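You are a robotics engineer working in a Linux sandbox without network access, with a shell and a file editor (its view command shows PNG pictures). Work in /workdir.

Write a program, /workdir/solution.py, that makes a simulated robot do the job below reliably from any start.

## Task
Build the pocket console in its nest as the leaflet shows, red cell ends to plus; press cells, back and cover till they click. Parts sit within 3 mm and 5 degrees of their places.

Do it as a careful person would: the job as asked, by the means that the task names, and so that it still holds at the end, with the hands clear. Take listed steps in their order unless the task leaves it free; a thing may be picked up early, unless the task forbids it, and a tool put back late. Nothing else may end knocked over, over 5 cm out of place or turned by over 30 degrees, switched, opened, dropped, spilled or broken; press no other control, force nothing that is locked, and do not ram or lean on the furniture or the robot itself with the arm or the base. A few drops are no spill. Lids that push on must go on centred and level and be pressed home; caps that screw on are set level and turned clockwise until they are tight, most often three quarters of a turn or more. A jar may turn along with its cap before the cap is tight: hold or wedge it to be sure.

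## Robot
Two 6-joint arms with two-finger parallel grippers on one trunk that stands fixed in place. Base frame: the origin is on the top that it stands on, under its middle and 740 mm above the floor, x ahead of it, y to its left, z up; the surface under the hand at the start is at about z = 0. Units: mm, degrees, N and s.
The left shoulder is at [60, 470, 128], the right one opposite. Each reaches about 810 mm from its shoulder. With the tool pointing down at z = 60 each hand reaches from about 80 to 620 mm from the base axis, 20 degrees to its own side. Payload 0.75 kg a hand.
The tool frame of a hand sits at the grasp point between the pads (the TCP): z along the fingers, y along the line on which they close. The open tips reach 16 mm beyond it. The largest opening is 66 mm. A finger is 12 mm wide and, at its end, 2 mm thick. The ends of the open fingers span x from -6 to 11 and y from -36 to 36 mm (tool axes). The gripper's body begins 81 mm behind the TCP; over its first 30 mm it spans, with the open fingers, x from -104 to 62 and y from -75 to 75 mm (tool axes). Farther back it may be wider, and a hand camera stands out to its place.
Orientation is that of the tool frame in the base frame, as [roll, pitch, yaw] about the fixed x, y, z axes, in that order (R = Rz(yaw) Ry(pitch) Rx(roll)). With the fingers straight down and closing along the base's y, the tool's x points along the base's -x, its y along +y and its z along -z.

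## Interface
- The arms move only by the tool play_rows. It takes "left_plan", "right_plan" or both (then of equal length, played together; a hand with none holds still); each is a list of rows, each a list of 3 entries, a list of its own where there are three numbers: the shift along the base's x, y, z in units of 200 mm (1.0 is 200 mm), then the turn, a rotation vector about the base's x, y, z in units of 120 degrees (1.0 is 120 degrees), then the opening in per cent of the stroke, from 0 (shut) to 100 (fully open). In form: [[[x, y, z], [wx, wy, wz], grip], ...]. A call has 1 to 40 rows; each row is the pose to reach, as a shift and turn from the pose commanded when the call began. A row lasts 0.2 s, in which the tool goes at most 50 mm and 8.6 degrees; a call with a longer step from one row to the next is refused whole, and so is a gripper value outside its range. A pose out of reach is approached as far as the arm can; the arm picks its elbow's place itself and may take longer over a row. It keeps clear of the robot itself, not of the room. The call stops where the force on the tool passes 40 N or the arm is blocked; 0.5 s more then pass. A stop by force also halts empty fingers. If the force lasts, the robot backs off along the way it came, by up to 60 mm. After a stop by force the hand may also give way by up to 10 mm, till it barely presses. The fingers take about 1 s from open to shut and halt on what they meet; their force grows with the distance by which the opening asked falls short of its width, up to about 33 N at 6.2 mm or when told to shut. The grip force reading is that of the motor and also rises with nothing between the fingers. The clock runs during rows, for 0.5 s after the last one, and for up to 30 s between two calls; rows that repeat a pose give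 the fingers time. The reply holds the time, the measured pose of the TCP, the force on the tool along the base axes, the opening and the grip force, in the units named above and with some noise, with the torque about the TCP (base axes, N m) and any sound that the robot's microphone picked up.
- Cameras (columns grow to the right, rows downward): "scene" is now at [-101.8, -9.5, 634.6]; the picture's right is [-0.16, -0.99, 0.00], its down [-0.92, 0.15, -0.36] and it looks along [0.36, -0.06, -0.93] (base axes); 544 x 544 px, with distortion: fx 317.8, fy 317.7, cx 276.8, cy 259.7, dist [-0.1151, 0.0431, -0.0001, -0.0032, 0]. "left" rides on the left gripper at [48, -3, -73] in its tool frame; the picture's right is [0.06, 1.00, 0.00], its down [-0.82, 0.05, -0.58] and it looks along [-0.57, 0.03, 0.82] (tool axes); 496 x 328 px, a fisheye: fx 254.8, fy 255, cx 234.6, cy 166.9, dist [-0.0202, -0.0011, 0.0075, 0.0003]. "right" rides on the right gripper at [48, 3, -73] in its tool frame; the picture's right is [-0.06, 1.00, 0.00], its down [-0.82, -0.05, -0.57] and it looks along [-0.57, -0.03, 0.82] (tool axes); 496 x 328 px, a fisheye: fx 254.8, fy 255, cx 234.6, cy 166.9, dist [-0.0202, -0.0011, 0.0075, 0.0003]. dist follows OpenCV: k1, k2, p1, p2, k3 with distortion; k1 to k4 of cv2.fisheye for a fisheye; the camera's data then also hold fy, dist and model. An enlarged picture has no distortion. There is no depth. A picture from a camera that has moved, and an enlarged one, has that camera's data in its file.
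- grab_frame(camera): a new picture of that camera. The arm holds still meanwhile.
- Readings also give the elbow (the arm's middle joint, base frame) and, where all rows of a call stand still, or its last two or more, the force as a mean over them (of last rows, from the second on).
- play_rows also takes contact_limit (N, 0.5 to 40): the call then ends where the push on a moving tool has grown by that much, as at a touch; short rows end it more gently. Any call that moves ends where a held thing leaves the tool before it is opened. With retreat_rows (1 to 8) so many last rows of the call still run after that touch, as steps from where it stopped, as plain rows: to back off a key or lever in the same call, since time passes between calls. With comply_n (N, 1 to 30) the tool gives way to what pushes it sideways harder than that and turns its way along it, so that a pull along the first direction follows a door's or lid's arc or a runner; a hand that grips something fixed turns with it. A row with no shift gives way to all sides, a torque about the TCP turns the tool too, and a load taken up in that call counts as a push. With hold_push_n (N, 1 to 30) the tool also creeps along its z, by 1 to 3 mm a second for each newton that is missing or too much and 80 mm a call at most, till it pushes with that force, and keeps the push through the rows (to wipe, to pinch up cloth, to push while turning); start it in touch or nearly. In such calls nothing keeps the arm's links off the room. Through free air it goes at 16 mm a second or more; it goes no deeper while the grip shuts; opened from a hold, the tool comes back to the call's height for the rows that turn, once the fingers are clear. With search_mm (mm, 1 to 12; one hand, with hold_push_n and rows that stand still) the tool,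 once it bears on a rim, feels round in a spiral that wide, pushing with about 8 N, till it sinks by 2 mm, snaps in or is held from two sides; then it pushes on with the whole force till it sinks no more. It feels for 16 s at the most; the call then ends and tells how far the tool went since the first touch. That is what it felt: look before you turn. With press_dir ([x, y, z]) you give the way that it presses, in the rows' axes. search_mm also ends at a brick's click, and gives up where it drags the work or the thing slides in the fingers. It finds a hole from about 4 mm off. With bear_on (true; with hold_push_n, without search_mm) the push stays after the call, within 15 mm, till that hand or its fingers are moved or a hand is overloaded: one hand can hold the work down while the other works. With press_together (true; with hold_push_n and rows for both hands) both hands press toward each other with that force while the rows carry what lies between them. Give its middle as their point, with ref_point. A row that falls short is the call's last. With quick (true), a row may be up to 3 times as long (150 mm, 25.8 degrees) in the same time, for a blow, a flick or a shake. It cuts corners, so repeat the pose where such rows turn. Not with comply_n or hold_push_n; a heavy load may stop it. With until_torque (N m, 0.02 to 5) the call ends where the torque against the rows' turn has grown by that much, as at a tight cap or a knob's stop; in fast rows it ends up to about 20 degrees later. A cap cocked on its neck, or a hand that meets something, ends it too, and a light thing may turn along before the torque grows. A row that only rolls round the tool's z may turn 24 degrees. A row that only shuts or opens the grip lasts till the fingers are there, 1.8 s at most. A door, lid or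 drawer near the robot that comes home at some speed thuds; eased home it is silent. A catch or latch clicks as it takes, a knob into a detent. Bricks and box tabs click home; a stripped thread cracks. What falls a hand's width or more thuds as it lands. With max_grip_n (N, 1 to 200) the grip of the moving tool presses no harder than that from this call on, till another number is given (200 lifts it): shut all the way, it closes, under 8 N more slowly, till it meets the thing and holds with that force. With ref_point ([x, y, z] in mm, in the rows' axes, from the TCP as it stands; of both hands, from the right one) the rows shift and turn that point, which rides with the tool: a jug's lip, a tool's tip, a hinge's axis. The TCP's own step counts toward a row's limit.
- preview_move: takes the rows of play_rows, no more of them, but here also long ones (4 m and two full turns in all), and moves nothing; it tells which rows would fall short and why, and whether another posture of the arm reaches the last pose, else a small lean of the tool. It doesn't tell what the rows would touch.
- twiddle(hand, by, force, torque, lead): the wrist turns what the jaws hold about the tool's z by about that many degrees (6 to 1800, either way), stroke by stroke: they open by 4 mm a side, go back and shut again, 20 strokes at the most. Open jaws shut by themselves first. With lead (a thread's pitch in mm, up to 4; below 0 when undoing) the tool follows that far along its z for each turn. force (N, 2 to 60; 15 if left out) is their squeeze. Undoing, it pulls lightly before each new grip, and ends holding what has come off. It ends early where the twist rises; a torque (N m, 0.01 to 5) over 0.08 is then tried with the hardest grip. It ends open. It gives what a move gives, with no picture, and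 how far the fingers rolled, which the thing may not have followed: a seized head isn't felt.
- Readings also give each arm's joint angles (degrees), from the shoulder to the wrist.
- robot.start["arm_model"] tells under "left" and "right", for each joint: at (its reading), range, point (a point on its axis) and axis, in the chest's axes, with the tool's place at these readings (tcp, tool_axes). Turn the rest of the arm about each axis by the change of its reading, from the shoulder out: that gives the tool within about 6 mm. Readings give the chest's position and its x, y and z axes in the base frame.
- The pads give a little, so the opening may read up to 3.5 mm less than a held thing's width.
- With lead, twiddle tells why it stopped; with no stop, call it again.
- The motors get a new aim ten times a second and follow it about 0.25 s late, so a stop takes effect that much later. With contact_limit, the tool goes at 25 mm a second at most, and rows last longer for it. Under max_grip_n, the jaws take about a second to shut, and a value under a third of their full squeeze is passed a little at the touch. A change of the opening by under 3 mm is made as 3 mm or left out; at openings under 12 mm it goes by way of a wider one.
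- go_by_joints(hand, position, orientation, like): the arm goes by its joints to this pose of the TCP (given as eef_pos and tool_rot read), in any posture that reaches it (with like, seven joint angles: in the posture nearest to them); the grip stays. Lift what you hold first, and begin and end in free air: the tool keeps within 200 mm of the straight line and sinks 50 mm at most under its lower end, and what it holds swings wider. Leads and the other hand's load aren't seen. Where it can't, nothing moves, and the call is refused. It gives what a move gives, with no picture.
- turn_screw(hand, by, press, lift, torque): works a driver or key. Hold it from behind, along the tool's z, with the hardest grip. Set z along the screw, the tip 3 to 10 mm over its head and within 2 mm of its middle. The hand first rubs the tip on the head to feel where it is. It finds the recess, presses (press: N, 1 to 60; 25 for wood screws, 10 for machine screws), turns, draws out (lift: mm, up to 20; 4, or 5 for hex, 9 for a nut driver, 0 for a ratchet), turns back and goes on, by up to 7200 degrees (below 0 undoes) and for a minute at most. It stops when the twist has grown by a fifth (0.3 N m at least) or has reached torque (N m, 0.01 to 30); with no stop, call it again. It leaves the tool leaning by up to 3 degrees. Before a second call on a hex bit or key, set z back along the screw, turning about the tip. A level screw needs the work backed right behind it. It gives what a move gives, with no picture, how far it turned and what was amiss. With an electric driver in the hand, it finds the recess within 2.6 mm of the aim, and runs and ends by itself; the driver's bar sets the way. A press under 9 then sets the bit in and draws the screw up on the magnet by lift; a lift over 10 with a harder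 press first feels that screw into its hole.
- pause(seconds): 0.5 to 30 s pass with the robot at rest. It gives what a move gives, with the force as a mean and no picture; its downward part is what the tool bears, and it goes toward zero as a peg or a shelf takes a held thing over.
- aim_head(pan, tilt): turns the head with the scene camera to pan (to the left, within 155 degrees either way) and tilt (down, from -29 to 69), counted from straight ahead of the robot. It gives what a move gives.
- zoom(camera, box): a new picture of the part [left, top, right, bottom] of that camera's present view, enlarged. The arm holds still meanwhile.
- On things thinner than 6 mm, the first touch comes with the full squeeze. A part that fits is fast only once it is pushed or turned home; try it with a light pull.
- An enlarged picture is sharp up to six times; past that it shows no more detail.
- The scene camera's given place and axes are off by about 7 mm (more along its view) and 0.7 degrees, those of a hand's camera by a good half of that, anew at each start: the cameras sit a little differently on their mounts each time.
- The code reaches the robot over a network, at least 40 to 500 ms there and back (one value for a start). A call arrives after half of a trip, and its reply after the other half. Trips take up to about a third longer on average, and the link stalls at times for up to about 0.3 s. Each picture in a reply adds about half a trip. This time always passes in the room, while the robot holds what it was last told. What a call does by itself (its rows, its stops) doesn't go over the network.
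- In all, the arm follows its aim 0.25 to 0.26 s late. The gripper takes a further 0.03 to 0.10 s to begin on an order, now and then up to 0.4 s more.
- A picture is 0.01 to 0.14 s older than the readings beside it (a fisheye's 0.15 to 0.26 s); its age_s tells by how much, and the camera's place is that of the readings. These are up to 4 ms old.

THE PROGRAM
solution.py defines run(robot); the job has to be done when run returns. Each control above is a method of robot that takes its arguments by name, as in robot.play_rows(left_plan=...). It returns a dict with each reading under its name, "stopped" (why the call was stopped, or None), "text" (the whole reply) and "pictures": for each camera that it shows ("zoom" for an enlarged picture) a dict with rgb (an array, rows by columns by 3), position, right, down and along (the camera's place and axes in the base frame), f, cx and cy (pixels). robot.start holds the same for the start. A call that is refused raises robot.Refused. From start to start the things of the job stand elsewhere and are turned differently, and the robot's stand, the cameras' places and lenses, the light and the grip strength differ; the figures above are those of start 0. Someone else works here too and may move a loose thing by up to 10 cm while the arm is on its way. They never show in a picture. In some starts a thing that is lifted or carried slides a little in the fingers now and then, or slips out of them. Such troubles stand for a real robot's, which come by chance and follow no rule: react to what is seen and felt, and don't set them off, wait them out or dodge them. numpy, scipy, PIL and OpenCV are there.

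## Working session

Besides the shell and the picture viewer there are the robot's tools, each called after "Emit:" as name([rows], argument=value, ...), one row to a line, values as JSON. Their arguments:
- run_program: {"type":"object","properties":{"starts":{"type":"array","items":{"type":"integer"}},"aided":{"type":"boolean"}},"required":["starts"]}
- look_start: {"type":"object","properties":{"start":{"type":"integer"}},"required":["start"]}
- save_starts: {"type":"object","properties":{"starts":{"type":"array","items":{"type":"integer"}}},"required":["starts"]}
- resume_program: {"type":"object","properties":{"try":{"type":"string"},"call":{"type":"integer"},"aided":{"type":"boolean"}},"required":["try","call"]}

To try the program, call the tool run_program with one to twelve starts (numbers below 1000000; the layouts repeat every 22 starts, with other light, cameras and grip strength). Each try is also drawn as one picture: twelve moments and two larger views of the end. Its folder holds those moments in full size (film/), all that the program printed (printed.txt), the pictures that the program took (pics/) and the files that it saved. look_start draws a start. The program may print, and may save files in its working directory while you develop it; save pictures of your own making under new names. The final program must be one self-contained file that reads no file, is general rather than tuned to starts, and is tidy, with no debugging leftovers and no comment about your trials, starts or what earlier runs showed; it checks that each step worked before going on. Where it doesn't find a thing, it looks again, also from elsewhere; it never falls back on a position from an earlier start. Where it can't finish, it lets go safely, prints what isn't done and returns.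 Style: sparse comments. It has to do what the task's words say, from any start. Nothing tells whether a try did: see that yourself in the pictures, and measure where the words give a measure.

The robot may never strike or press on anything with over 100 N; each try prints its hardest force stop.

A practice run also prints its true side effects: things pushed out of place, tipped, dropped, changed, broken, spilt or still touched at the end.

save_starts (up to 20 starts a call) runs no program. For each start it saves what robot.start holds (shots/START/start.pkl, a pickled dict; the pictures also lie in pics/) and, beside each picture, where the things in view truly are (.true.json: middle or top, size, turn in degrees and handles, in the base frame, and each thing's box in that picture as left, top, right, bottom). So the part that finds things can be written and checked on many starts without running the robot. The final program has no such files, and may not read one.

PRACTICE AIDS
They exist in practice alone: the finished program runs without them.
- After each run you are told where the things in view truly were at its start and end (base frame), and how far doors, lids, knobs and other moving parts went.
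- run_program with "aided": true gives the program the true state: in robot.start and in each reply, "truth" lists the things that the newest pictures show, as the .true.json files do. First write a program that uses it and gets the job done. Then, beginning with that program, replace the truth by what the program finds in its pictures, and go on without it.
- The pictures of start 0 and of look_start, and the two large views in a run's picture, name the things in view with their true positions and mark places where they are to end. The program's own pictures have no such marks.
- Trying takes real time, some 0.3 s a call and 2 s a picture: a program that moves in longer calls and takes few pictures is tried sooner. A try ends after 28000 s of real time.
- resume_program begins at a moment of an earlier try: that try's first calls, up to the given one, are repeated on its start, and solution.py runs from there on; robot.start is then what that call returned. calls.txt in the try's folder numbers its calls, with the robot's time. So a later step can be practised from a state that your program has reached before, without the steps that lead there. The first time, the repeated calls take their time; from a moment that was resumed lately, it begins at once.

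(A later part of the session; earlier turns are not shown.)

```bash
cd /workdir && cat src/j_job.py
```

```text
# ---------------------------------------------------------------- the job

class Builder(Planner):
    def pick(self, arm, part):
        grip, local, opening = self.choose_grasp(arm, part)

        def hand(back):
            return part.T @ local @ shift(z=-back)

        arm.opening = min(66, opening + 14 * (self.room_for(hand(24), opening + 14, self.bodies(part)) > 2))
        self.travel(arm, hand(24))
        self.glance(arm, part.middle)
        before, found = part.T, self.measure(arm, part, (6, 6, 0.4, 1.5, 1.5, 6))
        part.known = False
        if found is None:
            raise Trouble(f"the {part.name} is not where it was")
        part.put(part.on, part.like(found.T, before))
        arm.opening = min(66, opening)
        arm.move(hand(15))
        arm.align(hand(0), 1.0)
        arm.creep(hand(6), (0.6, 1.5), 5.0)
        if np.linalg.norm(arm.creep(hand(0), (0.5, 0.45))) > 1.5:
            raise Trouble(f"the fingers did not get round the {part.name}")
        arm.squeeze = part.squeeze
        arm.set_opening(0)
        if not -4 < arm.width - grip.width < 2:
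            arm.set_opening(opening)
            raise Trouble(f"the {part.name} was not gripped")
        part.put(arm, part.T)
        part.local[1, 3] -= apply(part.local, grip.centre)[1]
        arm.load, arm.span = part, grip.width
        arm.creep(shift(z=6) @ arm.T, (1.5, 2.5), tries=6)
        arm.move(shift(z=16) @ arm.T)

    def look_in_hand(self, arm):
        part = arm.load
        if arm.width < arm.span - 4.5:
            raise Trouble(f"the {part.name} has slipped out")
        found = self.measure(arm, part, (2, 0.3, 0.4, 1, 4, 1.5), arm.T[:3, :3], 4.0)
        if found is not None:
            part.put(arm, part.like(found.T, part.T))
        return found is not None

    def let_go(self, arm, on, spare=3):
        part, arm.load = arm.load, None
        part.put(on, part.T)
        arm.step(np.zeros(3), arm.T)
        arm.set_opening(arm.span + spare)
        arm.creep(arm.T @ shift(z=-9), (1.0, 2.5), tries=8)
        arm.move(arm.T @ shift(z=-16))

    def set_down(self, arm):
        part = arm.load
        rest = self.resting(arm, part, part.local, arm.span)
        if rest is None:
            raise Trouble(f"there is no place to lay the {part.name} down")
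        hand = rest @ inv(part.local)
        self.travel(arm, shift(z=16) @ hand)
        self.glance(arm, rest[:3, 3])
        arm.sink(shift(z=7) @ hand, 3.0)
        arm.sink(hand)
        self.let_go(arm, part.tray, 5)

    def sight_base(self, arm, part):
        """Where the part's base stands, as the hand now sees it."""
        base = part.base
        seen = self.glance(arm, apply(base.T, part.seat[:3, 3]))
        if isinstance(base, Part):
            found = self.measure(arm, base, (1.5, 1.5, 0.3, 0.5, 0.5, 1))
            seen = found and found.T
            if found:
                base.put(base.on, seen)
        if seen is None:
            raise Trouble(f"the {base.name} is not made out")
        return seen

    def seat(self, arm, seat):
        """Lowers the held part into its seat and lets go of it."""
        part, base = arm.load, arm.load.base.T

        def hand(up):
            return shift(z=up) @ base @ seat @ inv(part.local)

        blind, slack = part.shape.size > 60, 2.0 if part.presses else 1.0
        for attempt in range(3):
            for side in (-65, 65) if blind else (0,):
                self.travel(arm, shift(side) @ hand(part.entry + 14))
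                self.sight_base(arm, part)
            base = part.base.T
            self.look_in_hand(arm)
            self.travel(arm, hand(part.entry + 8))
            arm.align(hand(0), min(1.0, 18 / part.shape.size))
            arm.creep(hand(part.entry + 3.5), (0.6, 1.2))
            if not blind:
                base = self.sight_base(arm, part)
            if not self.look_in_hand(arm):
                raise Trouble(f"the {part.name} is not made out in the hand")
            arm.creep(hand(part.entry + 1.2), (0.3, 0.7))
            left = arm.sink(hand(0))
            if left > slack:
                found = arm.feel(hand(0), 1.5)
                left = left if found is None else arm.sink(found)
            if left <= slack:
                return self.let_go(arm, part.base)
            arm.creep(hand(part.entry + 7), (2.0, 2.5), tries=10)
        raise Trouble(f"the {part.name} does not go into its seat")

    def sits(self, arm, part):
        """Looks from two sides whether a part lies in its place."""
        goal, views = part.base.T @ part.seat, []
        middle, yaws = apply(goal, part.shape.middle), []
        arm.opening = 66
        for slant in (10, 40):
            order = sorted(YAWS, key=lambda yaw: abs(wrap(yaw - heading(arm.T @ DOWN))))
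            self.view_from(arm, middle, 105 + 1.3 * part.shape.size, order, slant)
            self.glance(arm, middle)
            views.append(arm.picture(middle, part.shape.size + 8))
        goal = part.base.T @ part.seat
        found = max((fit(views, part.shape, T, self.around(part), 2.0, (3, 3, 3, 6, 6, 6), slack=0.1)
                     for T in (part.T, part.like(goal, part.T))), key=lambda f: f.evidence)
        part.known = found.score > GOOD - 0.1
        if part.known:
            part.put(part.base, part.like(found.T, part.T))
        centre = shift(*part.shape.middle)
        self.miss = miss = gap(goal @ centre, part.like(found.T, goal) @ centre)
        return (part.known and np.linalg.norm(miss[:2]) < 1.8 and miss[2] < (2.5 if part.presses else 1.3)
                and np.linalg.norm(miss[3:]) < 4.5)

    def press(self, arm, part):
        """Presses on a part with the fingertips till it clicks."""
        for grip in part.presses:
            if arm.clicked:
                break
            hand = min((part.T @ grip.hand(side) for side in grip.sides if self.reachable(arm, part.T @ grip.hand(side))),
                       key=lambda hand: self.swing(arm, hand))
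            arm.opening = grip.width
            self.travel(arm, shift(z=10) @ hand)
            arm.creep(shift(z=2.5) @ hand, (0.6, 1.0))
            arm.sink(shift(z=-3) @ hand)
            force = 0
            while force < 40 and not arm.clicked:
                arm.push(4)
                force += 4
            arm.push(-force)
            arm.move(shift(z=20) @ arm.T)
        if not arm.clicked:
            raise Trouble(f"the {part.name} did not click")

    def recover(self, arm):
        """Gets a hand clear after a mishap, and lays down what it still holds."""
        part = arm.load
        if part:
            arm.send([arm.command] * 3)
        if part and arm.width < arm.span - 4.5:
            arm.load, middle = None, part.middle
            fall = middle[2] - self.level(middle, part) - part.shape.middle[2]
            part.put(self.nearest(middle), shift(z=-fall) @ part.T)
        arm.move(arm.above(arm.T, 25) if arm.load else arm.above(arm.T @ shift(z=-12), 15))
        if arm.lost:
            arm.regain()
        if arm.load:
            self.set_down(arm)

    def attempt(self, part):
        if not part.known:
            self.locate(part)
        arm = self.arm_for(part.middle)
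        self.take_turn(arm)
        self.busy = arm
        goal = part.base.T @ part.seat
        if np.linalg.norm(gap(goal, part.like(part.T, goal))) > 6 or not self.sits(arm, part):
            self.pick(arm, part)
            seating = self.look_in_hand(arm) and self.seating(arm, part, part.local, arm.span)
            if not seating:
                return self.set_down(arm)
            arm.clicked = False
            self.seat(arm, seating[1])
            if not self.sits(arm, part):
                return False
        if part.presses:
            self.press(arm, part)
            return self.sits(arm, part)
        return True

    def fit_in(self, part):
        reason = f"the {part.name} does not stay in its seat"
        for _ in range(8):
            try:
                if self.attempt(part):
                    return
            except Trouble as trouble:
                reason = str(trouble)
                self.recover(self.busy)
        raise Trouble(reason)


def run(robot):
    builder = Builder(robot)
    builder.busy = builder.right
    todo = list(builder.parts)
    try:
        for fixture in (builder.face, builder.keys, builder.boards):
            builder.find_fixture(fixture)
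        while todo:
            builder.fit_in(todo[0])
            todo.pop(0)
    except Trouble as trouble:
        print(f"Stopped because {trouble}. Not fitted: {', '.join(part.name for part in todo)}.")
    builder.park(builder.left)
    builder.park(builder.right)
```

```bash
cd /workdir && cat src/h_parts.py src/i_plan.py src/e_pose.py src/e_models.py
```

```text
# ---------------------------------------------------------------- finding and measuring parts

class Finder(Bench):
    def arm_for(self, point):
        return self.left if point[1] > max(self.face.T[1, 3] + 90, 40) else self.right

    def glance(self, arm, point):
        """Checks the hand against the fixture next to a point; gives the fixture's pose as seen, or None."""
        fixture = self.nearest(point)
        found = fit([arm.picture()], fixture.shape, fixture.T, self.around(fixture), 2.0, (2, 2, 1.5, 1, 1, 1),
                    centre=apply(inv(fixture.T), point))
        return None if found.score < GOOD - 0.1 or found.count < 40 else self.calibration.observe(arm, fixture, found)

    def spots(self, view, part, middle, half, pitch, count):
        sheet = Sheet(view, self.around(part)(view), middle, (half, half), pitch)
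        yaws = [0] if part.axis == 2 or part.turns == 4 else np.arange(0, 360 / part.turns, 10)
        found = sheet.matches([(part.shape, shift(*-part.shape.middle))], yaws, count)
        return [(merit, point) for merit, point, _ in found if merit > 0.1]

    def candidates(self, part, last):
        """Places where a part may be: near its last, as the head sees the bench, and as the hands do."""
        if last is not None:
            yield last
        fixtures = sorted(self.fixtures, key=lambda f: np.linalg.norm(f.T[:3, 3] - (part.tray.T[:3, 3] if last is None else last)))
        for fixture in fixtures:
            self.look_round()
            middle = fixture.T[:3, 3] + [0, 0, 10 if fixture is not self.face else 20]
            for _, point in self.spots(self.head.picture(middle, 160), part, middle, 150, 1.2, 2):
                yield point
        for fixture in fixtures:
            for x, y in ((0, 0), (-60, -60), (60, -60), (60, 60), (-60, 60)):
                middle = fixture.T[:3, 3] + [x, y, 10]
                arm = self.arm_for(middle)
                self.take_turn(arm)
                self.view_from(arm, middle, 220, YAWS + (180 if x < 0 else 0), 20)
                for _, point in self.spots(arm.picture(), part, middle, 110, 1.0, 1):
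                    yield point

    def study(self, part, point):
        """Looks at a place from several sides, and takes note of the part if it is there."""
        arm, size = self.arm_for(point), part.shape.size
        self.take_turn(arm)
        arm.set_opening(66)
        views, points, yaws = [], [], []
        for slant in (15, 50, 50):
            order = sorted(YAWS, key=lambda yaw: -min([100] + [abs(wrap(yaw - other)) for other in yaws[1:]]))
            yaws.append(self.view_from(arm, point, 100 + 2 * size, order, slant))
            self.glance(arm, point)
            view = arm.picture(point, 2 * size + (14 if views else 30))
            seen = self.spots(view, part, point, 2 * size + (8 if views else 24), size / 14, 1)
            if seen:
                views.append(view)
                points.append(seen[0][1])
                point = meet([view.T[:3, 3] for view in views], points, point)
            elif not views:
                return False
        found = recognise(views, part, point, self.around(part))
        if found.score < GOOD - 0.1 or len(views) < 2:
            return False
        T = found.T
        if part.axis == 1:
            T = part.like(T, turn(z=np.degrees(np.arctan2(-T[0, 1], T[1, 1]))))
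        part.put(self.nearest(point), T)
        part.known = True
        return True

    def locate(self, part):
        last = part.middle if self.ground(part) is not None else None
        part.on = None
        for point in self.candidates(part, last):
            try:
                if self.study(part, point):
                    return
            except Trouble:
                continue
        raise Trouble(f"the {part.name} was not found")

    def measure(self, arm, part, spread, axes=np.eye(3), reach=5.0):
        """Fits a part that is about where it is thought to be; None if it is not made out there."""
        shape, around = part.shape, self.around(part)
        views = [arm.picture(part.middle, shape.size + reach + 4) if shape.size < 50 else arm.picture()]
        best = Fit(part.T)
        for wide in (False, True):
            T = slide(views[0], shape, part.T, around(views[0]), reach, (-6, 0, 6))[0] if wide else part.T
            found = fit(views, shape, T, around, 1.5, spread, part.T, axes)
            best = max(best, found, key=lambda f: f.score)
            if best.score > GOOD + 0.12:
                break
        return best if best.score > GOOD - 0.1 and best.count > 15 else None


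YAWS = np.array([0, 30, -30, 60, -60, 90, -90, 120, -120, 150, -150, 180])


# ---------------------------------------------------------------- handling

def cramp(room):
    """A cost that rises as the fingers' room shrinks."""
    return 4.0 / (min(room, 3.0) + 1.2) - 0.95


class Planner(Finder):
    def reachable(self, arm, hand):
        return all(arm.solve(T) is not None for T in (hand, hand @ shift(z=-25)))

    def swing(self, arm, hand):
        """A small cost for hands that are tilted, or turned far from the arm's own direction."""
        q = arm.solve(hand)
        return 0.02 * slant(hand) + 0.002 * abs(q[5]) + 0.01 * max(0.0, abs(q[5]) - 140)

    def seating(self, arm, part, hold, width):
        """The cost and pose, on its base, of the best way to seat a part that is held so; or None."""
        best, bodies = None, self.bodies(part)
        for spin in np.arange(0, 360, 15 if part.axis == 2 else 360 / part.turns):
            seat = part.seat @ turn(z=spin)
            hand = part.base.T @ seat @ inv(hold)
            if slant(hand) < 25 and self.reachable(arm, hand):
                room = self.room_for(hand, round(width) + 3, bodies)
                cost = self.swing(arm, hand) + cramp(max(room, -1))
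                if room > -0.3 and (best is None or cost < best[0]):
                    best = cost, seat
        return best

    def resting(self, arm, part, hold, width):
        """The pose in which to lay a held part on its tray as nearly upright as may be; or None."""
        bodies, tray, options = self.bodies(part), part.tray, []
        if part.big:
            return part.like(tray.T @ part.home, part.T)
        ball = np.c_[circle(0, 0, part.shape.size + 1, 12), np.full(12, 3.0)]
        spots = [apply(tray.T, spot) for spot in lattice([0, 0, 4.0], (72, 72), 6.0).reshape(-1, 3)]
        raised = [(shape, T) for shape, T in bodies if shape is not tray.shape]
        raised.append((Shape([s for s in tray.shape.solids if s.middle[2] > 4]), tray.T))
        spots.sort(key=lambda spot: -self.clearance(np.vstack([ball, [0, 0, 3]]) + spot, raised[2:], 8.0)
                   + 0.02 * np.linalg.norm(spot - tray.T[:3, 3] - [20, 40, 0]))
        upright = pose(R=between(hold[:3, 2], [0, 0, -1.0]))
        lacking = rotvec(upright)
        for allowed in (50, 44, 38, 30, 20, 10, 0):
            tipped = pose(R=rot(lacking * min(1.0, allowed / max(np.linalg.norm(lacking), 1e-6))))
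            for spot in spots[:2]:
                for yaw in YAWS:
                    hand = turn(z=yaw) @ DOWN @ tipped
                    points = apply(hand @ hold, part.points)
                    hand = shift(*spot - [*apply(hand @ hold, part.shape.middle)[:2], points[:, 2].min()]) @ hand
                    if self.reachable(arm, hand):
                        room = self.room_for(hand, round(width) + 4, bodies)
                        if room > 0.3:
                            options.append((self.swing(arm, hand) + cramp(room), hand @ hold))
            if options:
                return min(options, key=lambda option: option[0])[1]
        return None

    def choose_grasp(self, arm, part):
        """The grip, the hand's pose on the part and the opening that serve best."""
        bodies, options, best = self.bodies(part), [], None
        for rank, grip in enumerate(part.grips):
            for pitch in grip.pitches():
                fingers = apply(grip.hand(grip.sides[0], pitch), hand_points(grip.width + 1.0)[0])
                if part.shape.clearance(fingers, 1.0) < 0:
                    continue
                detours = (abs(pitch) > 22) + 0.6 * (abs(pitch) > 62) + 0.6 * (abs(pitch) > 92) + grip.endwise
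                for side in grip.sides:
                    hand = part.T @ grip.hand(side, pitch)
                    if slant(hand) < 52:
                        options.append((0.3 * rank + 0.03 * abs(pitch) + 0.02 * slant(hand) + 4 * detours, grip, side, pitch))
        seatings = {}
        for least, grip, side, pitch in sorted(options, key=lambda option: option[0]):
            if best and least + 0.4 > best[0]:
                break
            local = grip.hand(side, pitch)
            hand = part.T @ local
            if not self.reachable(arm, hand):
                continue
            room, spare = max((self.room_for(hand, round(grip.width) + spare, bodies) * spare / 8, spare) for spare in (8, 4))
            if room < -0.3:
                continue
            key = grip, pitch, side if part.axis != 2 else 0
            if key not in seatings:
                seatings[key] = (self.seating(arm, part, inv(local), grip.width) or [4.0 * (abs(pitch) < 22)])[0]
            cost = least + self.swing(arm, hand) - 0.02 * slant(hand) + cramp(room) + seatings[key]
            if (best is None or cost < best[0]) and arm.can_go([arm.joints(hand)]):
                best = cost, grip, local, round(grip.width) + spare
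        if best is None:
            raise Trouble(f"there is no way to take hold of the {part.name}")
        return best[1:]


# ---------------------------------------------------------------- how a loose part lies

def attitudes(part):
    """Rotations that cover the ways in which a part can come to rest."""
    found = []
    for tilt in np.arange(0, 181, 15 if part.shape.size < 20 else 90):
        flat = tilt in (0, 180)
        if flat or tilt == 90 or part.axis == 2 or part.turns == 4:
            ways = [0] if flat else np.linspace(0, 360, int(20 * np.sin(np.radians(tilt))) + 1, endpoint=False)
            spins = [0] if part.axis == 2 else np.arange(0, 360 / part.turns, 15 if flat else 90)
            found += [turn(z=way) @ turn(y=tilt) @ turn(z=spin) for way in ways for spin in spins]
    return found


def meet(eyes, points, prior):
    """The place nearest to the lines from the eyes through the points."""
    across = [np.eye(3) - np.outer(unit(p - eye), unit(p - eye)) for eye, p in zip(eyes, points)]
    return np.linalg.solve(sum(across) + 0.003 * np.eye(3), sum(a @ eye for a, eye in zip(across, eyes)) + 0.003 * prior)


def recognise(views, part, point, around):
    """Finds a part's pose near a point, from views of several sides."""
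    shape, eyes, others = part.shape, [view.T[:3, 3] for view in views], [around(view) for view in views]

    def refine(T):
        return fit(views, shape, T, around, 0.13 * shape.size, (3, 3, 3, 12, 12, 12), slack=0.25, count=120)

    for reach, stride in ((7.0, 4), (3.5, 1)):
        ranked = []
        for R in attitudes(part)[::stride]:
            T = shift(*point) @ R @ shift(*-shape.middle)
            slid = [slide(view, shape, T, near, reach, count=60, steps=5) for view, near in zip(views, others)]
            middle = meet(eyes, [apply(S, shape.middle) for S, _ in slid], point)
            ranked.append((sum(evidence for _, evidence in slid), shift(*middle - point) @ T))
        ranked = [T for _, T in sorted(ranked, key=lambda entry: -entry[0])]
        point = np.median([apply(T, shape.middle) for T in ranked[:5]], 0)
    tried = []
    for T in ranked:
        if len(tried) < 8 and all(np.linalg.norm(gap(other, part.like(T, other))[3:]) > 20 for other in tried):
            tried.append(T)
    best = max(map(refine, tried), key=lambda found: found.evidence)
    if part.turns == 4:
        best = max([best] + [refine(best.T @ turn(z=spin)) for spin in range(10, 90, 10)], key=lambda found: found.evidence)
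    return best


# ---------------------------------------------------------------- the kit
# Frames: x away from the robot, y to its left, z up, each part as it lies in the finished console.

MAT, TAN, PURPLE, STEEL, IVORY = (120, 165, 148), (205, 192, 168), (140, 95, 195), (170, 174, 184), (215, 212, 202)
ORANGE, TEAL, RED, GREEN = (225, 120, 52), (30, 140, 145), (205, 55, 55), (35, 115, 62)
WHITE, GREY, SLATE, DARK, BLACK = (215, 217, 222), (160, 163, 170), (92, 96, 110), (62, 62, 68), (46, 46, 50)
SIGNS = (-1, 1)
FLOOR, WALL = 22.0, 31.75


def face_shape():
    cuts = [slab(0, 0, 33.2, 44.2, 19.9, FLOOR), disc(9, 42, 5.55, 19, FLOOR + 0.02), disc(1, 57, 5.55, 19, FLOOR + 0.02),
            slab(-3, -50, 21.9, 7.9, 19, FLOOR), slab(-3, -50, 7.9, 21.9, 19, FLOOR)]
    solids = [slab(0, 0, 58, 144, 20, FLOOR, PURPLE, holes=cuts),
              slab(0, 0, 33.2, 44.2, 19.1, 19.2, (160, 168, 162), traced=False),
              block(-29, -27.15, -72, 72, FLOOR, WALL, PURPLE), block(27.15, 29, -40.5, 40.5, FLOOR, WALL, PURPLE),
              disc(-16, 47, 10.2, FLOOR, 24.45, PURPLE, holes=[disc(-16, 47, 9.33, FLOOR, 24.45)])]
    solids += [disc(x, y, 7.37, FLOOR - 0.03, FLOOR + 0.04, paint, holes=[disc(x, y, 5.55, 20, 23, traced=False)])
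               for x, y, paint in ((9, 42, (55, 165, 175)), (1, 57, ORANGE))]
    solids += [slab(-20.5 + 3 * i, 47, 1.2, 11.1, FLOOR - 0.03, FLOOR + 0.04, DARK) for i in range(4)]
    for x, y in ((19.5, 30), (-19.1, -32)):
        solids += [disc(x, y, 2.9, FLOOR, 32, PURPLE), disc(x, y, 1.5, 32, 35.2, PURPLE),
                   disc(x, y, 1.5, 35.2, 36.9, PURPLE, r1=0.45)]
    for b in SIGNS:
        solids += [block(-27.15, 29, b * 70.15, b * 72, FLOOR, WALL, PURPLE),
                   block(27.15, 29, b * 63.5, b * 70.15, FLOOR, WALL, PURPLE),
                   block(21.8, 23, b * 42, b * 62, FLOOR, 25.5, PURPLE),
                   disc(17, b * 66, 2.15, FLOOR, 32, PURPLE), disc(-21, b * 65.7, 2.15, FLOOR, 32, PURPLE)]
        for a in SIGNS:
            solids += [block(a * 20.5, a * 21.7, b * 19.1, b * 25.5, FLOOR, 25.7, PURPLE),
                       block(a * 15, a * 20.5, b * 25.5, b * 26.7, FLOOR, 25.7, PURPLE),
                       block(a * 25.2, a * 26.9, b * 20, b * 28, FLOOR, 34.4, PURPLE),
                       block(a * 12, a * 20, b * 68.2, b * 69.9, FLOOR, 34.4, PURPLE)]
    return Shape(solids)


def nest_shape():
    clamps = [clamp for s in SIGNS for clamp in (block(s * 30.2, s * 37, -25.9, 25.9, 14.5, 24.3, IVORY),
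                                                 block(-19.9, 19.9, s * 73, s * 80, 14.5, 24.3, IVORY))]
    return Shape([slab(0, 0, 94.1, 182.3, 0, 14.5, STEEL)] + clamps)


def tray_shape(x, y, stands):
    solids = [slab(0, 0, 2 * x, 2 * y, 0, 4, TAN), block(x - 3, x + 12, -42, 42, 0, 30, traced=False)]
    for s in SIGNS:
        solids += [block(s * x, s * (x - 2.65), -y, y, 4, 9.9, TAN),
                   block(2.65 - x, x - 2.65, s * y, s * (y - 2.65), 4, 9.9, TAN)]
    return Shape(solids + stands)


def key_tray_shape():
    stands = [(54, -14, 21.7, 21.7), (-2, 56, 15.7, 15.7), (-2, 18, 10.6, 10.6), (-2, -14.4, 10.6, 10.6),
              (-50.6, 34, 9.8, 21.9), (-50.6, -30, 9.8, 21.9), (54, -60, 18, 18), (-2, -58, 10, 25.8)]
    return tray_shape(89.8, 94.8, [slab(*stand, 4, 10, TAN) for stand in stands]
                      + [slab(52, 46, 32, 42, 4, 10, TAN, traced=False)])


def board_tray_shape():
    cradles = [slab(x, y, 16, 5, 4, 12, TAN, traced=False) for x in (-56, -88) for y in (-61, -31)]
    return tray_shape(124.7, 94.8, cradles)


def speaker_shape():
    return Shape([disc(0, 0, 8.45, 0, 0.6, r1=9, traced=False), disc(0, 0, 9, 0.6, 4), disc(0, 0, 9, 4, 4.7, r1=6),
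                  disc(0, 0, 6, 4.7, 8), disc(0, 0, 4.52, 8, 8.05, DARK), disc(0, 0, 7.5, -0.05, 0, BLACK)])


def screen_shape():
    return Shape([slab(0, 0, 39.5, 49.5, 0.1, 7.15, (120, 115, 108)), slab(0, 0, 39.5, 49.5, 7.1, 7.2, WHITE, traced=False),
                  block(-19.75, -8.8, -13.1, 13.1, 7.2, 7.28, (220, 140, 70))])


def round_key_shape(paint):
    return Shape([disc(0, 0, 4, 0, 0.9, paint, r1=4.84), disc(0, 0, 4.84, 0.9, 5.3, paint),
                  disc(0, 0, 6.3, 5.3, 11, paint, holes=[disc(0, 0, 4.35, 8.25, 11)])])


def cross_key_shape():
    return Shape([slab(0, 0, 20.6, 6.9, 0, 5.3, DARK), slab(0, 0, 6.9, 20.6, 0, 5.3, DARK),
                  disc(0, 0, 12.47, 5.3, 10.9, DARK, holes=[disc(0, 0, 9.56, 8, 10.9)])])


def shoulder_key_shape():
    return Shape([block(-1.2, 3.9, -10.6, 10.6, 0, 9.4, GREY), block(-3.85, -1.2, -12.9, 12.9, 0, 9.4, GREY)])


def oval_pad_shape():
    a = np.linspace(0, np.pi, 17)
    end = np.c_[7.35 * np.cos(a), 7.35 * np.sin(a) + 8.45]
    solids = [prism(np.vstack([end, -end]), 3.2, 6.25, WHITE)]
    for y in (-8.5, 8.5):
        solids += [disc(0, y, 2.16, 6.25, 6.45, DARK), disc(0, y, 3.5, 0, 3.2, WHITE, traced=False)]
    return Shape(solids)


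def round_pad_shape():
    dots = [disc(x, y, 2.16, 6.3, 6.5, DARK) for x, y in ((7.5, 0), (0, 7.5), (-7.5, 0), (0, -7.5))]
    return Shape([disc(0, 0, 12.57, 3.5, 5.7, WHITE), disc(0, 0, 12.57, 5.7, 6.3, WHITE, r1=11.97),
                  disc(0, 0, 8.5, 0, 3.5, WHITE, traced=False)] + dots)


def board_shape():
    solids = [slab(0, 0, 48, 134, 0, 1.55, GREEN, holes=[disc(19.5, 30, 2, -1, 1.55), disc(-19.1, -32, 2, -1, 1.55)]),
              slab(4, -48, 14, 14, 1.55, 3.05, BLACK), slab(-4, 44, 15.9, 7.7, 1.55, 3.55, BLACK),
              slab(-18.9, -48, 8.1, 9.3, 1.55, 5.2)] + [disc(x, 58, 3.15, 1.55, 8.1, (25, 35, 70)) for x in (-2, 10)]
    for x in (-13, 13):
        solids += [slab(x, 0, 11, 45.2, 1.55, 2.3, BLACK), block(x - 6.55, x + 6.55, -24.75, -22.55, 9.8, 10.7, RED)]
        for b in SIGNS:
            solids.append(block(x - 6.5, x + 6.5, b * 22.6, b * 24.7, 1.55, 10.6, BLACK))
            solids += [block(x + a * 5.6, x + a * 7.1, b * 13, b * 19, 1.55, 7.6, BLACK) for a in SIGNS]
    return Shape(solids)


def cell_shape():
    pieces = [disc(0, 0, 5, -21.2, -10.1, RED), disc(0, 0, 5, -10.1, 21.6, DARK), disc(0, 0, 1.8, -22.2, -21.2, traced=False)]
    return Shape([piece.moved(turn(x=-90)) for piece in pieces])


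def back_shape():
    cuts = [slab(0, 0, 43, 52, 14.7, 16.6), slab(0, 0, 54.3, 140.3, -1, 14.8, traced=False)]
    return Shape([slab(0, 0, 57.8, 143.8, 0, 16.6, PURPLE, holes=cuts)])


def cover_shape():
    return Shape([slab(0, 0, 46.4, 56.2, 3.5, 7, SLATE), slab(0, 0, 42, 51, 0, 3.5, SLATE, traced=False)])


@lru_cache(maxsize=None)
def jaws(width):
    """Both fingers in the hand's frame, whose origin lies between their ends."""
    solids = []
    for s in SIGNS:
        def cut(x0, x1, y0, y1):
            return [(x, s * (width / 2 + y)) for x, y in ((x0, y0), (x1, y0), (x1, y1), (x0, y1))]
        waist = cut(-19.3, 13.1, 3.95, 19.5)
        solids += [prism(waist, -40, 0, BLACK, cut(-5.04, 5.04, -0.13, 1.45)),
                   prism(cut(-27, 18, 6.2, 24), -62, -40, BLACK, waist, traced=False),
                   prism(cut(10, 27, 6, 24), -68, -54, BLACK, cut(10, 25, 5.5, 23), traced=False)]
    shape = Shape(solids)
    outer = shape.edges[:, :2, 2].max(1) > -39
    shape.edges, shape.hollow = shape.edges[outer], shape.hollow[outer]
    return shape


def skin(solid, pitch, part=1.0):
    """Points all over a solid's sides, from its high end over the given part of its length."""
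    length, points = np.linalg.norm(solid.high - solid.low, axis=1).max() * part, []
    for s in np.linspace(0, part, 2 + int(length / pitch)):
        ring = solid.high + s * (solid.low - solid.high)
        for a, b in zip(ring, np.roll(ring, -1, 0)):
            points.append(np.linspace(a, b, 1 + int(np.linalg.norm(b - a) / pitch), endpoint=False))
    return np.vstack(points)


@lru_cache(maxsize=None)
def hand_points(width):
    """The fingers, with the strips that their ends sweep on the way in, and the bulk behind them."""
    fingers = jaws(width).solids
    swept = [block(-5, 5, s * width / 2, s * (width / 2 + 0.1), -12, 0) for s in SIGNS]
    bulk = [block(-108, 58, -75, 75, -127, -96), block(-40, 40, -40, 40, -230, -127),
            slab(0, 0, 42, 42, -25, 0).moved(shift(44, 0, -88) @ turn(y=-35))]
    return (np.vstack([skin(f, 1.3, 0.3) for f in fingers[::3]] + [skin(s, 2.0) for s in swept]
                      + [skin(f, 5.0) for f in fingers]), np.vstack([skin(b, 18.0) for b in bulk]))


TABLE = Shape([block(-400, 900, -900, 900, -30, 0, MAT, traced=False)]), np.eye(4)
FEET = Shape([prism(circle(60, y, r, 8), z0, z1, traced=False) for y in (-470, 470)
              for r, z0, z1 in ((105, 0, 12.5), (65, 12.5, 80))] + [disc(0, 0, 48, 0, 40, traced=False)]), np.eye(4)
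POST_AND_LEAFLET = Shape([disc(0, 0, 34, 40, 600), prism([(318, -330), (600, -330), (600, 330), (318, 330)], 0, 270,
                                                         top=[(390, -330), (600, -330), (600, 330), (390, 330)])]), np.eye(4)
```

```bash
cd /workdir && cat src/c_cam.py src/d_shape.py src/d_tint.py; nproc; free -g
```

```text
# ---------------------------------------------------------------- pictures

class View:
    """A picture with its lens; T is the camera's pose in the frame that is worked in."""

    def __init__(self, data):
        self.rgb = np.asarray(data["rgb"])
        self.f = np.array([data["f"], data.get("fy", data["f"])], float)
        self.c = np.array([data["cx"], data["cy"]], float)
        self.k = np.asarray(data["dist"], float) if "dist" in data else None
        self.fisheye = data.get("model") == "fisheye"
        u, _, v = np.linalg.svd(np.array([data["right"], data["down"], data["along"]], float).T)
        self.T = pose(data["position"], u @ v)
        self.size, self.slopes = np.array(self.rgb.shape[1::-1]), {}

    def pixel(self, local):
        xy = local[..., :2] / np.maximum(local[..., 2:], 1e-3)
        if self.k is not None:
            k, r2 = self.k, np.sum(xy ** 2, -1, keepdims=True) + 1e-12
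            if self.fisheye:
                a = np.arctan(np.sqrt(r2))
                xy = xy / np.sqrt(r2) * a * (1 + k[0] * a ** 2 + k[1] * a ** 4 + k[2] * a ** 6 + k[3] * a ** 8)
            else:
                cross = 2 * xy[..., :1] * xy[..., 1:]
                xy = xy * (1 + k[0] * r2 + k[1] * r2 ** 2) + cross * k[[2, 3]] + (r2 + 2 * xy ** 2) * k[[3, 2]]
        return xy * self.f + self.c

    def project(self, points):
        return self.pixel(apply(inv(self.T), points))

    def rays(self, pixels):
        xy = (np.asarray(pixels, float) - self.c) / self.f
        if self.k is not None:
            flat = xy.reshape(-1, 1, 2)
            undo = cv2.fisheye.undistortPoints if self.fisheye else cv2.undistortPoints
            xy = undo(flat, np.eye(3), self.k).reshape(xy.shape)
        return unit(np.concatenate([xy, np.ones_like(xy[..., :1])], -1)) @ self.T[:3, :3].T

    def on_level(self, pixels, z):
        d = self.rays(pixels)
        return self.T[:3, 3] + d * (z - self.T[2, 3]) / np.minimum(d[..., 2:], -1e-3)

    def inside(self, pixels, margin=0):
        return np.all((pixels >= margin) & (pixels <= self.size - 1 - margin), -1)

    def gradients(self, blur):
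        """Colour gradients at a blur, evened out over enlargement and shade."""
        blur = max(blur, np.clip(self.f[0] / 900, 0.9, 2.0))
        if blur not in self.slopes:
            smooth = cv2.GaussianBlur(self.rgb.astype(np.float32), (0, 0), blur)
            gain = blur / 0.9 * np.clip(100 / (smooth.mean(2, keepdims=True) + 1), 1, 3) ** 0.5
            self.slopes[blur] = [cv2.Sobel(smooth, -1, 1 - k, k) / 8 * gain.astype(np.float32) for k in (0, 1)]
        return self.slopes[blur]


# ---------------------------------------------------------------- solid models

class Solid:
    """A convex body between two outlines with equally many corners, less any holes."""

    def __init__(self, low, high, colour=None, holes=(), traced=True):
        self.low, self.high = np.array(low, float), np.array(high, float)
        self.colour, self.holes, self.traced = colour, list(holes), traced
        corners = np.vstack([self.low, self.high])
        self.middle = corners.mean(0)
        self.radius = np.linalg.norm(corners - self.middle, axis=1).max()
        low2, high2 = np.roll(self.low, -1, 0), np.roll(self.high, -1, 0)
        caps = [np.cross(ring, np.roll(ring, -1, 0)).sum(0) for ring in (self.low, self.high)]
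        normals = unit(np.vstack([np.cross(high2 - self.low, self.high - low2), caps]))
        on = np.vstack([(self.low + high2) / 2, self.low.mean(0), self.high.mean(0)])
        self.normals = normals * np.where(np.sum(normals * (on - self.middle), 1) < 0, -1, 1)[:, None]
        self.offsets = (corners @ self.normals.T).max(0)
        n = len(self.low)
        side = self.normals[:n]
        self.edges = np.concatenate([
            np.stack([self.high, high2, side, np.tile(self.normals[-1], (n, 1))], 1),
            np.stack([self.low, low2, side, np.tile(self.normals[-2], (n, 1))], 1),
            np.stack([self.low, self.high, side, np.roll(side, 1, 0)], 1)])
        if np.linalg.norm(self.high.mean(0) - self.low.mean(0)) < 0.15:
            self.edges = self.edges[:n]

    def moved(self, T):
        return Solid(apply(T, self.low), apply(T, self.high), self.colour,
                     [h.moved(T) for h in self.holes], self.traced)

    def span(self, origin, rays):
        slope = rays @ self.normals.T
        t = (self.offsets - self.normals @ origin) / np.where(np.abs(slope) < 1e-9, 1e-9, slope)
        ins, outs = np.where(slope < -1e-9, t, -1e9), np.where(slope >= -1e-9, t, 1e9)
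        return ins.max(1), outs.min(1), ins.argmax(1), outs.argmin(1)

    def hit(self, origin, rays):
        t, end, face, _ = self.span(origin, rays)
        normal = self.normals[face]
        spans = [(h, *h.span(origin, rays)) for h in self.holes]
        for hole, a, b, _, out in spans * min(len(spans), 2):
            through = (a <= t + 1e-2) & (b > t) & (b > a)
            t = np.where(through, b, t)
            normal[through] = -hole.normals[out[through]]
        return np.where((t < end - 2e-2) & (t > 0), t, np.inf), normal

    def depth(self, points):
        """How far points lie inside (negative: at least that far outside)."""
        d = (self.offsets - points @ self.normals.T).min(-1)
        for hole in self.holes:
            d = np.minimum(d, -hole.depth(points))
        return d


def prism(outline, z0, z1, colour=None, top=None, **more):
    outline = np.asarray(outline, float)
    top = outline if top is None else np.asarray(top, float)
    return Solid(np.c_[outline, np.full(len(outline), z0)], np.c_[top, np.full(len(top), z1)], colour, **more)


def block(x0, x1, y0, y1, z0, z1, colour=None, **more):
    return prism([(x0, y0), (x1, y0), (x1, y1), (x0, y1)], z0, z1, colour, **more)


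def slab(x, y, dx, dy, z0, z1, colour=None, **more):
    return block(x - dx / 2, x + dx / 2, y - dy / 2, y + dy / 2, z0, z1, colour, **more)


def circle(x, y, r, n=32):
    a = (np.arange(n) + 0.5) * 2 * np.pi / n
    return np.c_[np.cos(a), np.sin(a)] * r * (1 + 3.3 / n ** 2) + (x, y)


def disc(x, y, r, z0, z1, colour=None, r1=None, **more):
    n = 32 if r > 4 else 20
    return prism(circle(x, y, r, n), z0, z1, colour, circle(x, y, r1 or r, n), **more)


class Shape:
    def __init__(self, solids):
        self.solids = solids
        self.middles = np.array([s.middle for s in solids])
        self.radii = np.array([s.radius for s in solids])
        traced = [(p, p is not s) for s in solids if s.traced for p in [s] + s.holes if p.traced]
        self.edges = np.concatenate([p.edges for p, _ in traced]) if traced else np.zeros((0, 4, 3))
        self.hollow = np.concatenate([np.full(len(p.edges), h) for p, h in traced] + [np.zeros(0, bool)])
        self.corners = np.vstack([np.vstack([s.low, s.high]) for s in solids])
        self.middle = (self.corners.min(0) + self.corners.max(0)) / 2
        self.size = np.linalg.norm(self.corners - self.middle, axis=1).max()

    def clearance(self, points, within):
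        """The least distance of the points from the shape, negative inside, and within at the most."""
        points = points[np.linalg.norm(points - self.middle, axis=1) < self.size + within]
        near = cdist(self.middles, points) < self.radii[:, None] + within
        return min([within] + [-self.solids[k].depth(points[near[k]]).max() for k in np.flatnonzero(near.any(1))])


def cast(bodies, origin, rays):
    """Distance, shaded colour and body number of what each ray meets; bodies are (shape, pose)."""
    distance, colour, owner = np.full(len(rays), np.inf), np.full((len(rays), 3), np.nan), np.full(len(rays), -1)
    for number, (shape, T) in enumerate(bodies):
        o, d = apply(inv(T), origin), rays @ T[:3, :3]
        to = shape.middle - o
        passing = np.flatnonzero(to @ to - (d @ to) ** 2 < shape.size ** 2)
        to = shape.middles - o
        near = np.sum(to ** 2, 1) - (d[passing] @ to.T) ** 2 < shape.radii ** 2
        for k in np.flatnonzero(near.any(0)):
            solid, which = shape.solids[k], passing[near[:, k]]
            t, normal = solid.hit(o, d[which])
            first = t < distance[which]
            which = which[first]
            distance[which], owner[which] = t[first], number
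            light = 0.62 + 0.38 * (normal[first] @ T[2, :3])
            colour[which] = np.nan if solid.colour is None else np.outer(light, solid.colour)
    return distance, colour, owner


# ---------------------------------------------------------------- fitting models to edges

class Trace:
    """Points on a model's edges that a view should show, with the colour step expected across each."""

    def __init__(self, view, shape, T, others=(), count=500):
        self.view = view
        eye = view.T[:3, 3]
        a, b, n1, n2 = shape.edges.transpose(1, 0, 2)
        toward = apply(inv(T), eye) - (a + b) / 2
        f1, f2 = np.sum(n1 * toward, 1) > 0, np.sum(n2 * toward, 1) > 0
        sharp = np.sum(n1 * n2, 1) < 0.85
        usable = np.where(sharp, f1 | f2 | shape.hollow, (f1 != f2) & ~shape.hollow)
        reach = np.linalg.norm(np.cross(b - a, unit(toward)), axis=1) / np.linalg.norm(toward, axis=1)
        ends = np.cumsum(reach * view.f[0] * usable)
        at = np.arange(1.0, ends[-1], max(2.5, ends[-1] / 12000))
        edge = np.searchsorted(ends, at)
        part = (ends[edge] - at) / (ends - np.r_[0, ends[:-1]])[edge]
        points = a[edge] + (b - a)[edge] * part[:, None]
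        local = apply(inv(view.T) @ T, points)
        keep = np.flatnonzero(view.inside(view.pixel(local), 4) & (local[:, 2] > 15))
        self.spacing = max(2.5, ends[-1] / 12000) * max(1.0, len(keep) / 2 / count)
        if len(keep) > 2 * count:
            keep = keep[np.linspace(0, len(keep) - 1, 2 * count).astype(int)]
        self.edge, self.part, self.points = edge[keep], part[keep], points[keep]
        self.tangents = unit(b - a)[self.edge]
        self.step = self.hue = np.zeros((len(keep), 3))
        self.weight = self.loose = np.ones(len(keep))
        if not len(keep):
            return
        px, normal = self.place(T)
        world = apply(T, self.points)
        rays = np.vstack([unit(world - eye), view.rays(px + 1.2 * normal), view.rays(px - 1.2 * normal)])
        distance, colour, owner = cast([(shape, T), *others], eye, rays)
        distance, colour, owner = distance.reshape(3, -1), colour.reshape(3, -1, 3), owner.reshape(3, -1)
        own = np.linalg.norm(world - eye, axis=1)
        step = colour[1] - colour[2]
        size = np.linalg.norm(step, axis=1)
        drop = np.abs(np.minimum(distance[1], 1e4) - np.minimum(distance[2], 1e4)) > 1.5 + 6 * own / view.f[0]
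        touches = (np.abs(distance[1:] - own) < 0.6 + 5 * own / view.f[0]) & (owner[1:] == 0)
        covered = ((distance[1:] < own - 1.0) & (owner[1:] > 0)).any(0)
        plain = size < 12
        self.step = np.nan_to_num(unit(step)) * ~plain[:, None]
        shade = colour[1:].mean(2, keepdims=True)
        hue = np.subtract(*colour[1:] / shade)
        tinted = np.linalg.norm(hue, axis=1) > 0.08
        mean = unit(np.add(*colour[1:] / shade))
        self.hue = np.nan_to_num(unit(hue - mean * np.sum(hue * mean, 1, keepdims=True))) * tinted[:, None]
        shaded = ~tinted & (np.abs(np.log(shade[0] / shade[1])[:, 0]) < 0.55)
        self.loose = np.where(self.step.any(1), 0.4 * shaded, 0.7)
        self.weight = np.where(plain, 0.4, np.where(shaded, 0.55, np.clip(np.nan_to_num(size, nan=70) / 70, 0.6, 1.0)))
        self.select((distance[0] > own - 0.35) & touches.any(0) & ~covered & (~plain | drop))

    def select(self, keep):
        for name in ("edge", "part", "points", "tangents", "step", "hue", "loose", "weight"):
            setattr(self, name, getattr(self, name)[keep])

    def place(self, T):
        M = inv(self.view.T) @ T
        px = self.view.pixel(apply(M, self.points))
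        along = unit(self.view.pixel(apply(M, self.points + 0.1 * self.tangents)) - px)
        return px, np.c_[-along[:, 1], along[:, 0]]

    def response(self, px, normal, offsets, blur=0.0):
        """The strength of the expected edge at offsets (points, n, 2) from each point."""
        at = (px[:, None] + offsets).astype(np.float32)
        gx, gy = (cv2.remap(g, at, None, cv2.INTER_LINEAR) for g in self.view.gradients(blur))
        g = gx * normal[:, None, :1] + gy * normal[:, None, 1:]
        size = np.linalg.norm(g, axis=2)
        aligned = size / (np.sqrt(np.sum(gx ** 2 + gy ** 2, 2)) + 0.3)
        signed = np.maximum(np.einsum("pnc,pc->pn", g, self.step), 0) ** 2 / (size + 1e-6)
        tinted = 1.5 * np.einsum("pnc,pc->pn", g, self.hue)
        return np.max([signed, tinted, self.loose[:, None] * size], 0) * aligned ** 2

    def match(self, T, reach):
        """Finds the edge across each point, within reach pixels."""
        px, normal = self.place(T)
        s = np.arange(-np.ceil(reach) - 1, np.ceil(reach) + 1.5)
        r = self.response(px, normal, s[None, :, None] * normal[:, None])
        peak = (r[:, 1:-1] >= r[:, :-2]) & (r[:, 1:-1] > r[:, 2:])
        k = 1 + np.argmax(peak * np.sqrt(r[:, 1:-1]) * np.exp(-0.7 * (s[1:-1] / reach) ** 2), 1)
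        i = np.arange(len(k))
        before, here, after = r[i, k - 1], r[i, k], r[i, k + 1]
        off = s[k] + np.clip(0.5 * (after - before) / np.maximum(2 * here - before - after, 1e-6), -0.5, 0.5)
        self.normal, self.found = normal, px + off[:, None] * normal
        self.strength = np.clip((here - 0.8) / 2.0, 0, 1) * peak[i, k - 1]
        return off

    def misses(self, T):
        return np.sum((self.view.project(apply(T, self.points)) - self.found) * self.normal, 1)

    def slopes(self, T):
        px = self.view.project(apply(T, self.points) + 0.01 * np.eye(4, 3)[:, None])
        return np.sum((px[:3] - px[3]) * self.normal, 2).T / 0.01


def scale(view, point):
    """Pixels per millimetre at a point."""
    return view.f[0] / np.linalg.norm(point - view.T[:3, 3])


class Fit:
    """A pose with the share of the model's edges that agree, and the covariance about its centre."""

    def __init__(self, T, score=0.0, count=0, doubt=None, centre=None, evidence=-np.inf):
        self.T, self.score, self.count, self.doubt, self.centre, self.evidence = T, score, count, doubt, centre, evidence


def fit(views, shape, T, others=(), reach=2.0, spread=(5, 5, 5, 5, 5, 5), prior=None, axes=np.eye(3),
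        centre=None, slack=0.03, count=400, rounds=12):
    """Moves a model onto the edges in the views.

    spread is how far (mm and degrees, along axes) it may be from prior, slack how far each view may be off.
    others are the bodies round it, or a function that gives them for a view.
    """
    prior = T if prior is None else prior
    middle = shape.middle if centre is None else np.asarray(centre, float)
    around = others if callable(others) else lambda view: others
    to_middle, frame = shift(*middle), block_diag(axes, axes)
    stiffness = [frame @ np.diag(1.0 / np.square(spread)) @ frame.T]
    for view in views:
        sight = apply(T, middle) - view.T[:3, 3]
        stiffness.append(np.linalg.inv(slack ** 2 * np.eye(3) + np.outer(sight, sight) * (0.06 / shape.size) ** 2))
    stiffness, offsets = block_diag(*stiffness), np.zeros((len(views), 3))
    traces, traced_at = {}, None
    for number in range(rounds):
        moved = np.inf if traced_at is None else np.abs(gap(traced_at, T) * np.repeat([1, shape.size / 57], 3)).max()
        if moved > 0.8 or (number == 6 and moved > 0.2):
            traces = {k: Trace(v, shape, shift(*offsets[k]) @ T, around(v), count) for k, v in enumerate(views)}
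            traces, traced_at = {k: t for k, t in traces.items() if len(t.points) > 5}, T
        if not traces:
            return Fit(T)
        rows = []
        for k, trace in traces.items():
            seen = shift(*offsets[k]) @ T
            span = max(reach * scale(trace.view, apply(T, trace.points.mean(0))), 2.5)
            trace.match(seen, span)
            J = np.zeros((len(trace.points), len(stiffness)))
            J[:, 6 + 3 * k:9 + 3 * k] = J[:, :3] = trace.slopes(seen)
            J[:, 3:6] = np.radians(np.cross((trace.points - middle) @ T[:3, :3].T, J[:, :3]))
            weight = trace.weight * trace.strength * min(1.0, 150 / len(J)) / max(1.0, span / 5) ** 2
            rows.append((J, trace.misses(seen), weight, np.full(len(J), span)))
        J, miss, weight, span = (np.concatenate(column) for column in zip(*rows))
        off, d = np.r_[gap(prior @ to_middle, T @ to_middle), offsets.ravel()], np.zeros(len(stiffness))
        for soft in (1.0, 0.5, 0.3, 0.3):
            w = weight / (1 + ((miss + J @ d) / (soft * span)) ** 2) ** 2
            H = stiffness + J.T @ (J * w[:, None])
            d = -np.linalg.solve(H, stiffness @ off + J.T @ (w * miss))
        T, offsets = nudge(T @ to_middle, d[:6]) @ inv(to_middle), offsets + d[6:].reshape(-1, 3)
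        if span.max() <= 2.5 and np.abs(d).max() < 0.03:
            break
        reach *= 0.6
    agree = total = evidence = 0.0
    for k, trace in traces.items():
        fineness = scale(trace.view, apply(T, middle))
        near = max(1.2, 0.18 * fineness)
        close = np.abs(trace.match(shift(*offsets[k]) @ T, near + 1.3)) < near
        agree += trace.weight @ (trace.strength * close)
        total += trace.weight.sum()
        evidence += trace.weight @ (trace.strength * close - 0.45) * trace.spacing / fineness
    return Fit(T, agree / total, total, np.linalg.inv(H)[:6, :6], apply(T, middle), evidence)


def slide(view, shape, T, others=(), reach=15.0, turns=(0,), count=200, steps=14):
    """Tries a model at shifts across the view, and turned about the upright; gives the best pose and its evidence."""
    trace, best = Trace(view, shape, T, others, count), (T, -np.inf)
    if len(trace.points) < 6:
        return T, 0.0
    middle = apply(T, trace.points.mean(0))
    fineness = scale(view, middle)
    grid = np.linspace(-1, 1, 2 * int(np.clip(reach * fineness / 2, 2, steps)) + 1) * reach * fineness
    offsets = np.stack(np.meshgrid(grid, grid), -1).reshape(1, -1, 2)
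    for angle in turns:
        turned = shift(*middle) @ turn(z=angle) @ shift(*-middle) @ T
        r = trace.response(*trace.place(turned), offsets, round(grid[1] - grid[0]) * 0.45)
        evidence = trace.weight @ (r / (r + 5.0) - 0.3) * trace.spacing / fineness
        k = np.argmax(evidence)
        if evidence[k] > best[1]:
            at = view.project(middle)
            eye, swing = view.T[:3, 3], between(*view.rays([at, at + offsets[0, k]]))
            best = shift(*(eye + swing @ (middle - eye) - middle)) @ turned, evidence[k]
    return best


# ---------------------------------------------------------------- finding things by colour

def tint(rgb):
    """Two measures of hue and a lightly weighted one of brightness."""
    log = np.log(np.asarray(rgb, np.float32) + 8)
    return np.stack([log[..., 0] - log[..., 1], log[..., 2] - log[..., 1], 0.3 * log.mean(-1)], -1)


def lattice(middle, half, pitch):
    steps = [np.arange(-int(h / pitch), int(h / pitch) + 1) * pitch for h in half]
    return np.stack(np.meshgrid(*steps, [0.0], indexing="ij"), -1)[:, :, 0] + middle


class Sheet:
    """A view laid out on a level plane, and how much each spot differs from the bodies known to be there."""

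    def __init__(self, view, bodies, middle, half, pitch):
        self.pitch, self.eye, self.points = pitch, view.T[:3, 3], lattice(middle, half, pitch)
        px = view.project(self.points)
        smooth = cv2.GaussianBlur(view.rgb, (0, 0), max(0.3, 0.35 * pitch * scale(view, middle)))
        self.tint = tint(cv2.remap(smooth, px.astype(np.float32), None, cv2.INTER_LINEAR))
        self.rays = unit(self.points - self.eye)
        distance, colour, owner = cast(bodies, self.eye, self.rays.reshape(-1, 3))
        self.distance, owner = distance.reshape(px.shape[:2]), owner.reshape(px.shape[:2])
        known = tint(colour).reshape(self.tint.shape)
        seen = view.inside(px) & (self.rays @ view.T[:3, 2] > 0.3) & np.isfinite(known[..., 0])
        self.novelty = np.zeros(seen.shape, np.float32)
        if not seen.any():
            return
        self.tint -= np.median((self.tint - known)[seen], 0)
        for body in np.unique(owner[seen]):
            mine = seen & (owner == body)
            known[mine] += np.clip(np.median((self.tint - known)[mine], 0), -0.1, 0.1)
        step = max(1, round(1.2 / pitch))
        differences = [np.sum((self.tint - np.roll(known, (i * step, j * step), (0, 1))) ** 2, -1)
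                       for i in (-1, 0, 1) for j in (-1, 0, 1)]
        least = np.nan_to_num(np.min(differences, 0)) * seen
        self.novelty = (least ** 2 / (least ** 2 + 0.13 ** 4)).astype(np.float32)

    def likeness(self, paint):
        width = 0.17 + 0.18 * np.linalg.norm(paint[:2] - tint(GREY)[:2])
        return np.exp(-0.5 * np.sum((self.tint - paint) ** 2, -1) / width ** 2).astype(np.float32)

    def matches(self, bodies, yaws, count=3):
        """The best (merit, point, yaw) for a group of bodies, judged by its colours from above."""
        size = max(np.linalg.norm(apply(T, shape.corners)[:, :2], axis=1).max() for shape, T in bodies)
        rim = 3 + 0.1 * size
        points = lattice(np.zeros(3), (size + rim + self.pitch,) * 2, self.pitch)
        eye = np.array([0, 0, 5000.0])
        _, colour, owner = cast(bodies, eye, unit(points - eye).reshape(-1, 3))
        inside = (owner >= 0).reshape(points.shape[:2])
        paints = tint(np.where(np.isnan(colour), GREY, colour)).reshape(points.shape)
        ring = ~inside & (ndimage.distance_transform_edt(~inside) * self.pitch < rim)
        layers, left = [], inside.copy()
        while left.sum() > 0.04 * inside.sum():
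            values, counts = np.unique(paints[left].round(1), axis=0, return_counts=True)
            paint = values[counts.argmax()]
            mask = left & (np.linalg.norm(paints - paint, axis=-1) < 0.15)
            left &= ~mask
            kernel = mask / inside.sum() - 0.6 * ring / ring.sum() * mask.sum() / inside.sum()
            layers.append((self.novelty * self.likeness(paint), kernel.astype(np.float32)))
        maps = []
        for yaw in yaws:
            M = cv2.getRotationMatrix2D(((len(points) - 1) / 2,) * 2, float(yaw), 1.0)
            maps.append(sum(cv2.filter2D(layer, -1, cv2.warpAffine(kernel, M, kernel.shape), borderType=cv2.BORDER_CONSTANT)
                            for layer, kernel in layers))
        merit, best, found = np.max(maps, 0), np.argmax(maps, 0), []
        for _ in range(count):
            k = np.unravel_index(merit.argmax(), merit.shape)
            found.append((merit[k], self.points[k], yaws[best[k]]))
            merit[np.linalg.norm(self.points - self.points[k], axis=-1) < size] = -1
        return found
2
               total        used        free      shared  buff/cache   available
Mem:               3           0           3           0           0           3
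Swap:              0           0           0
```

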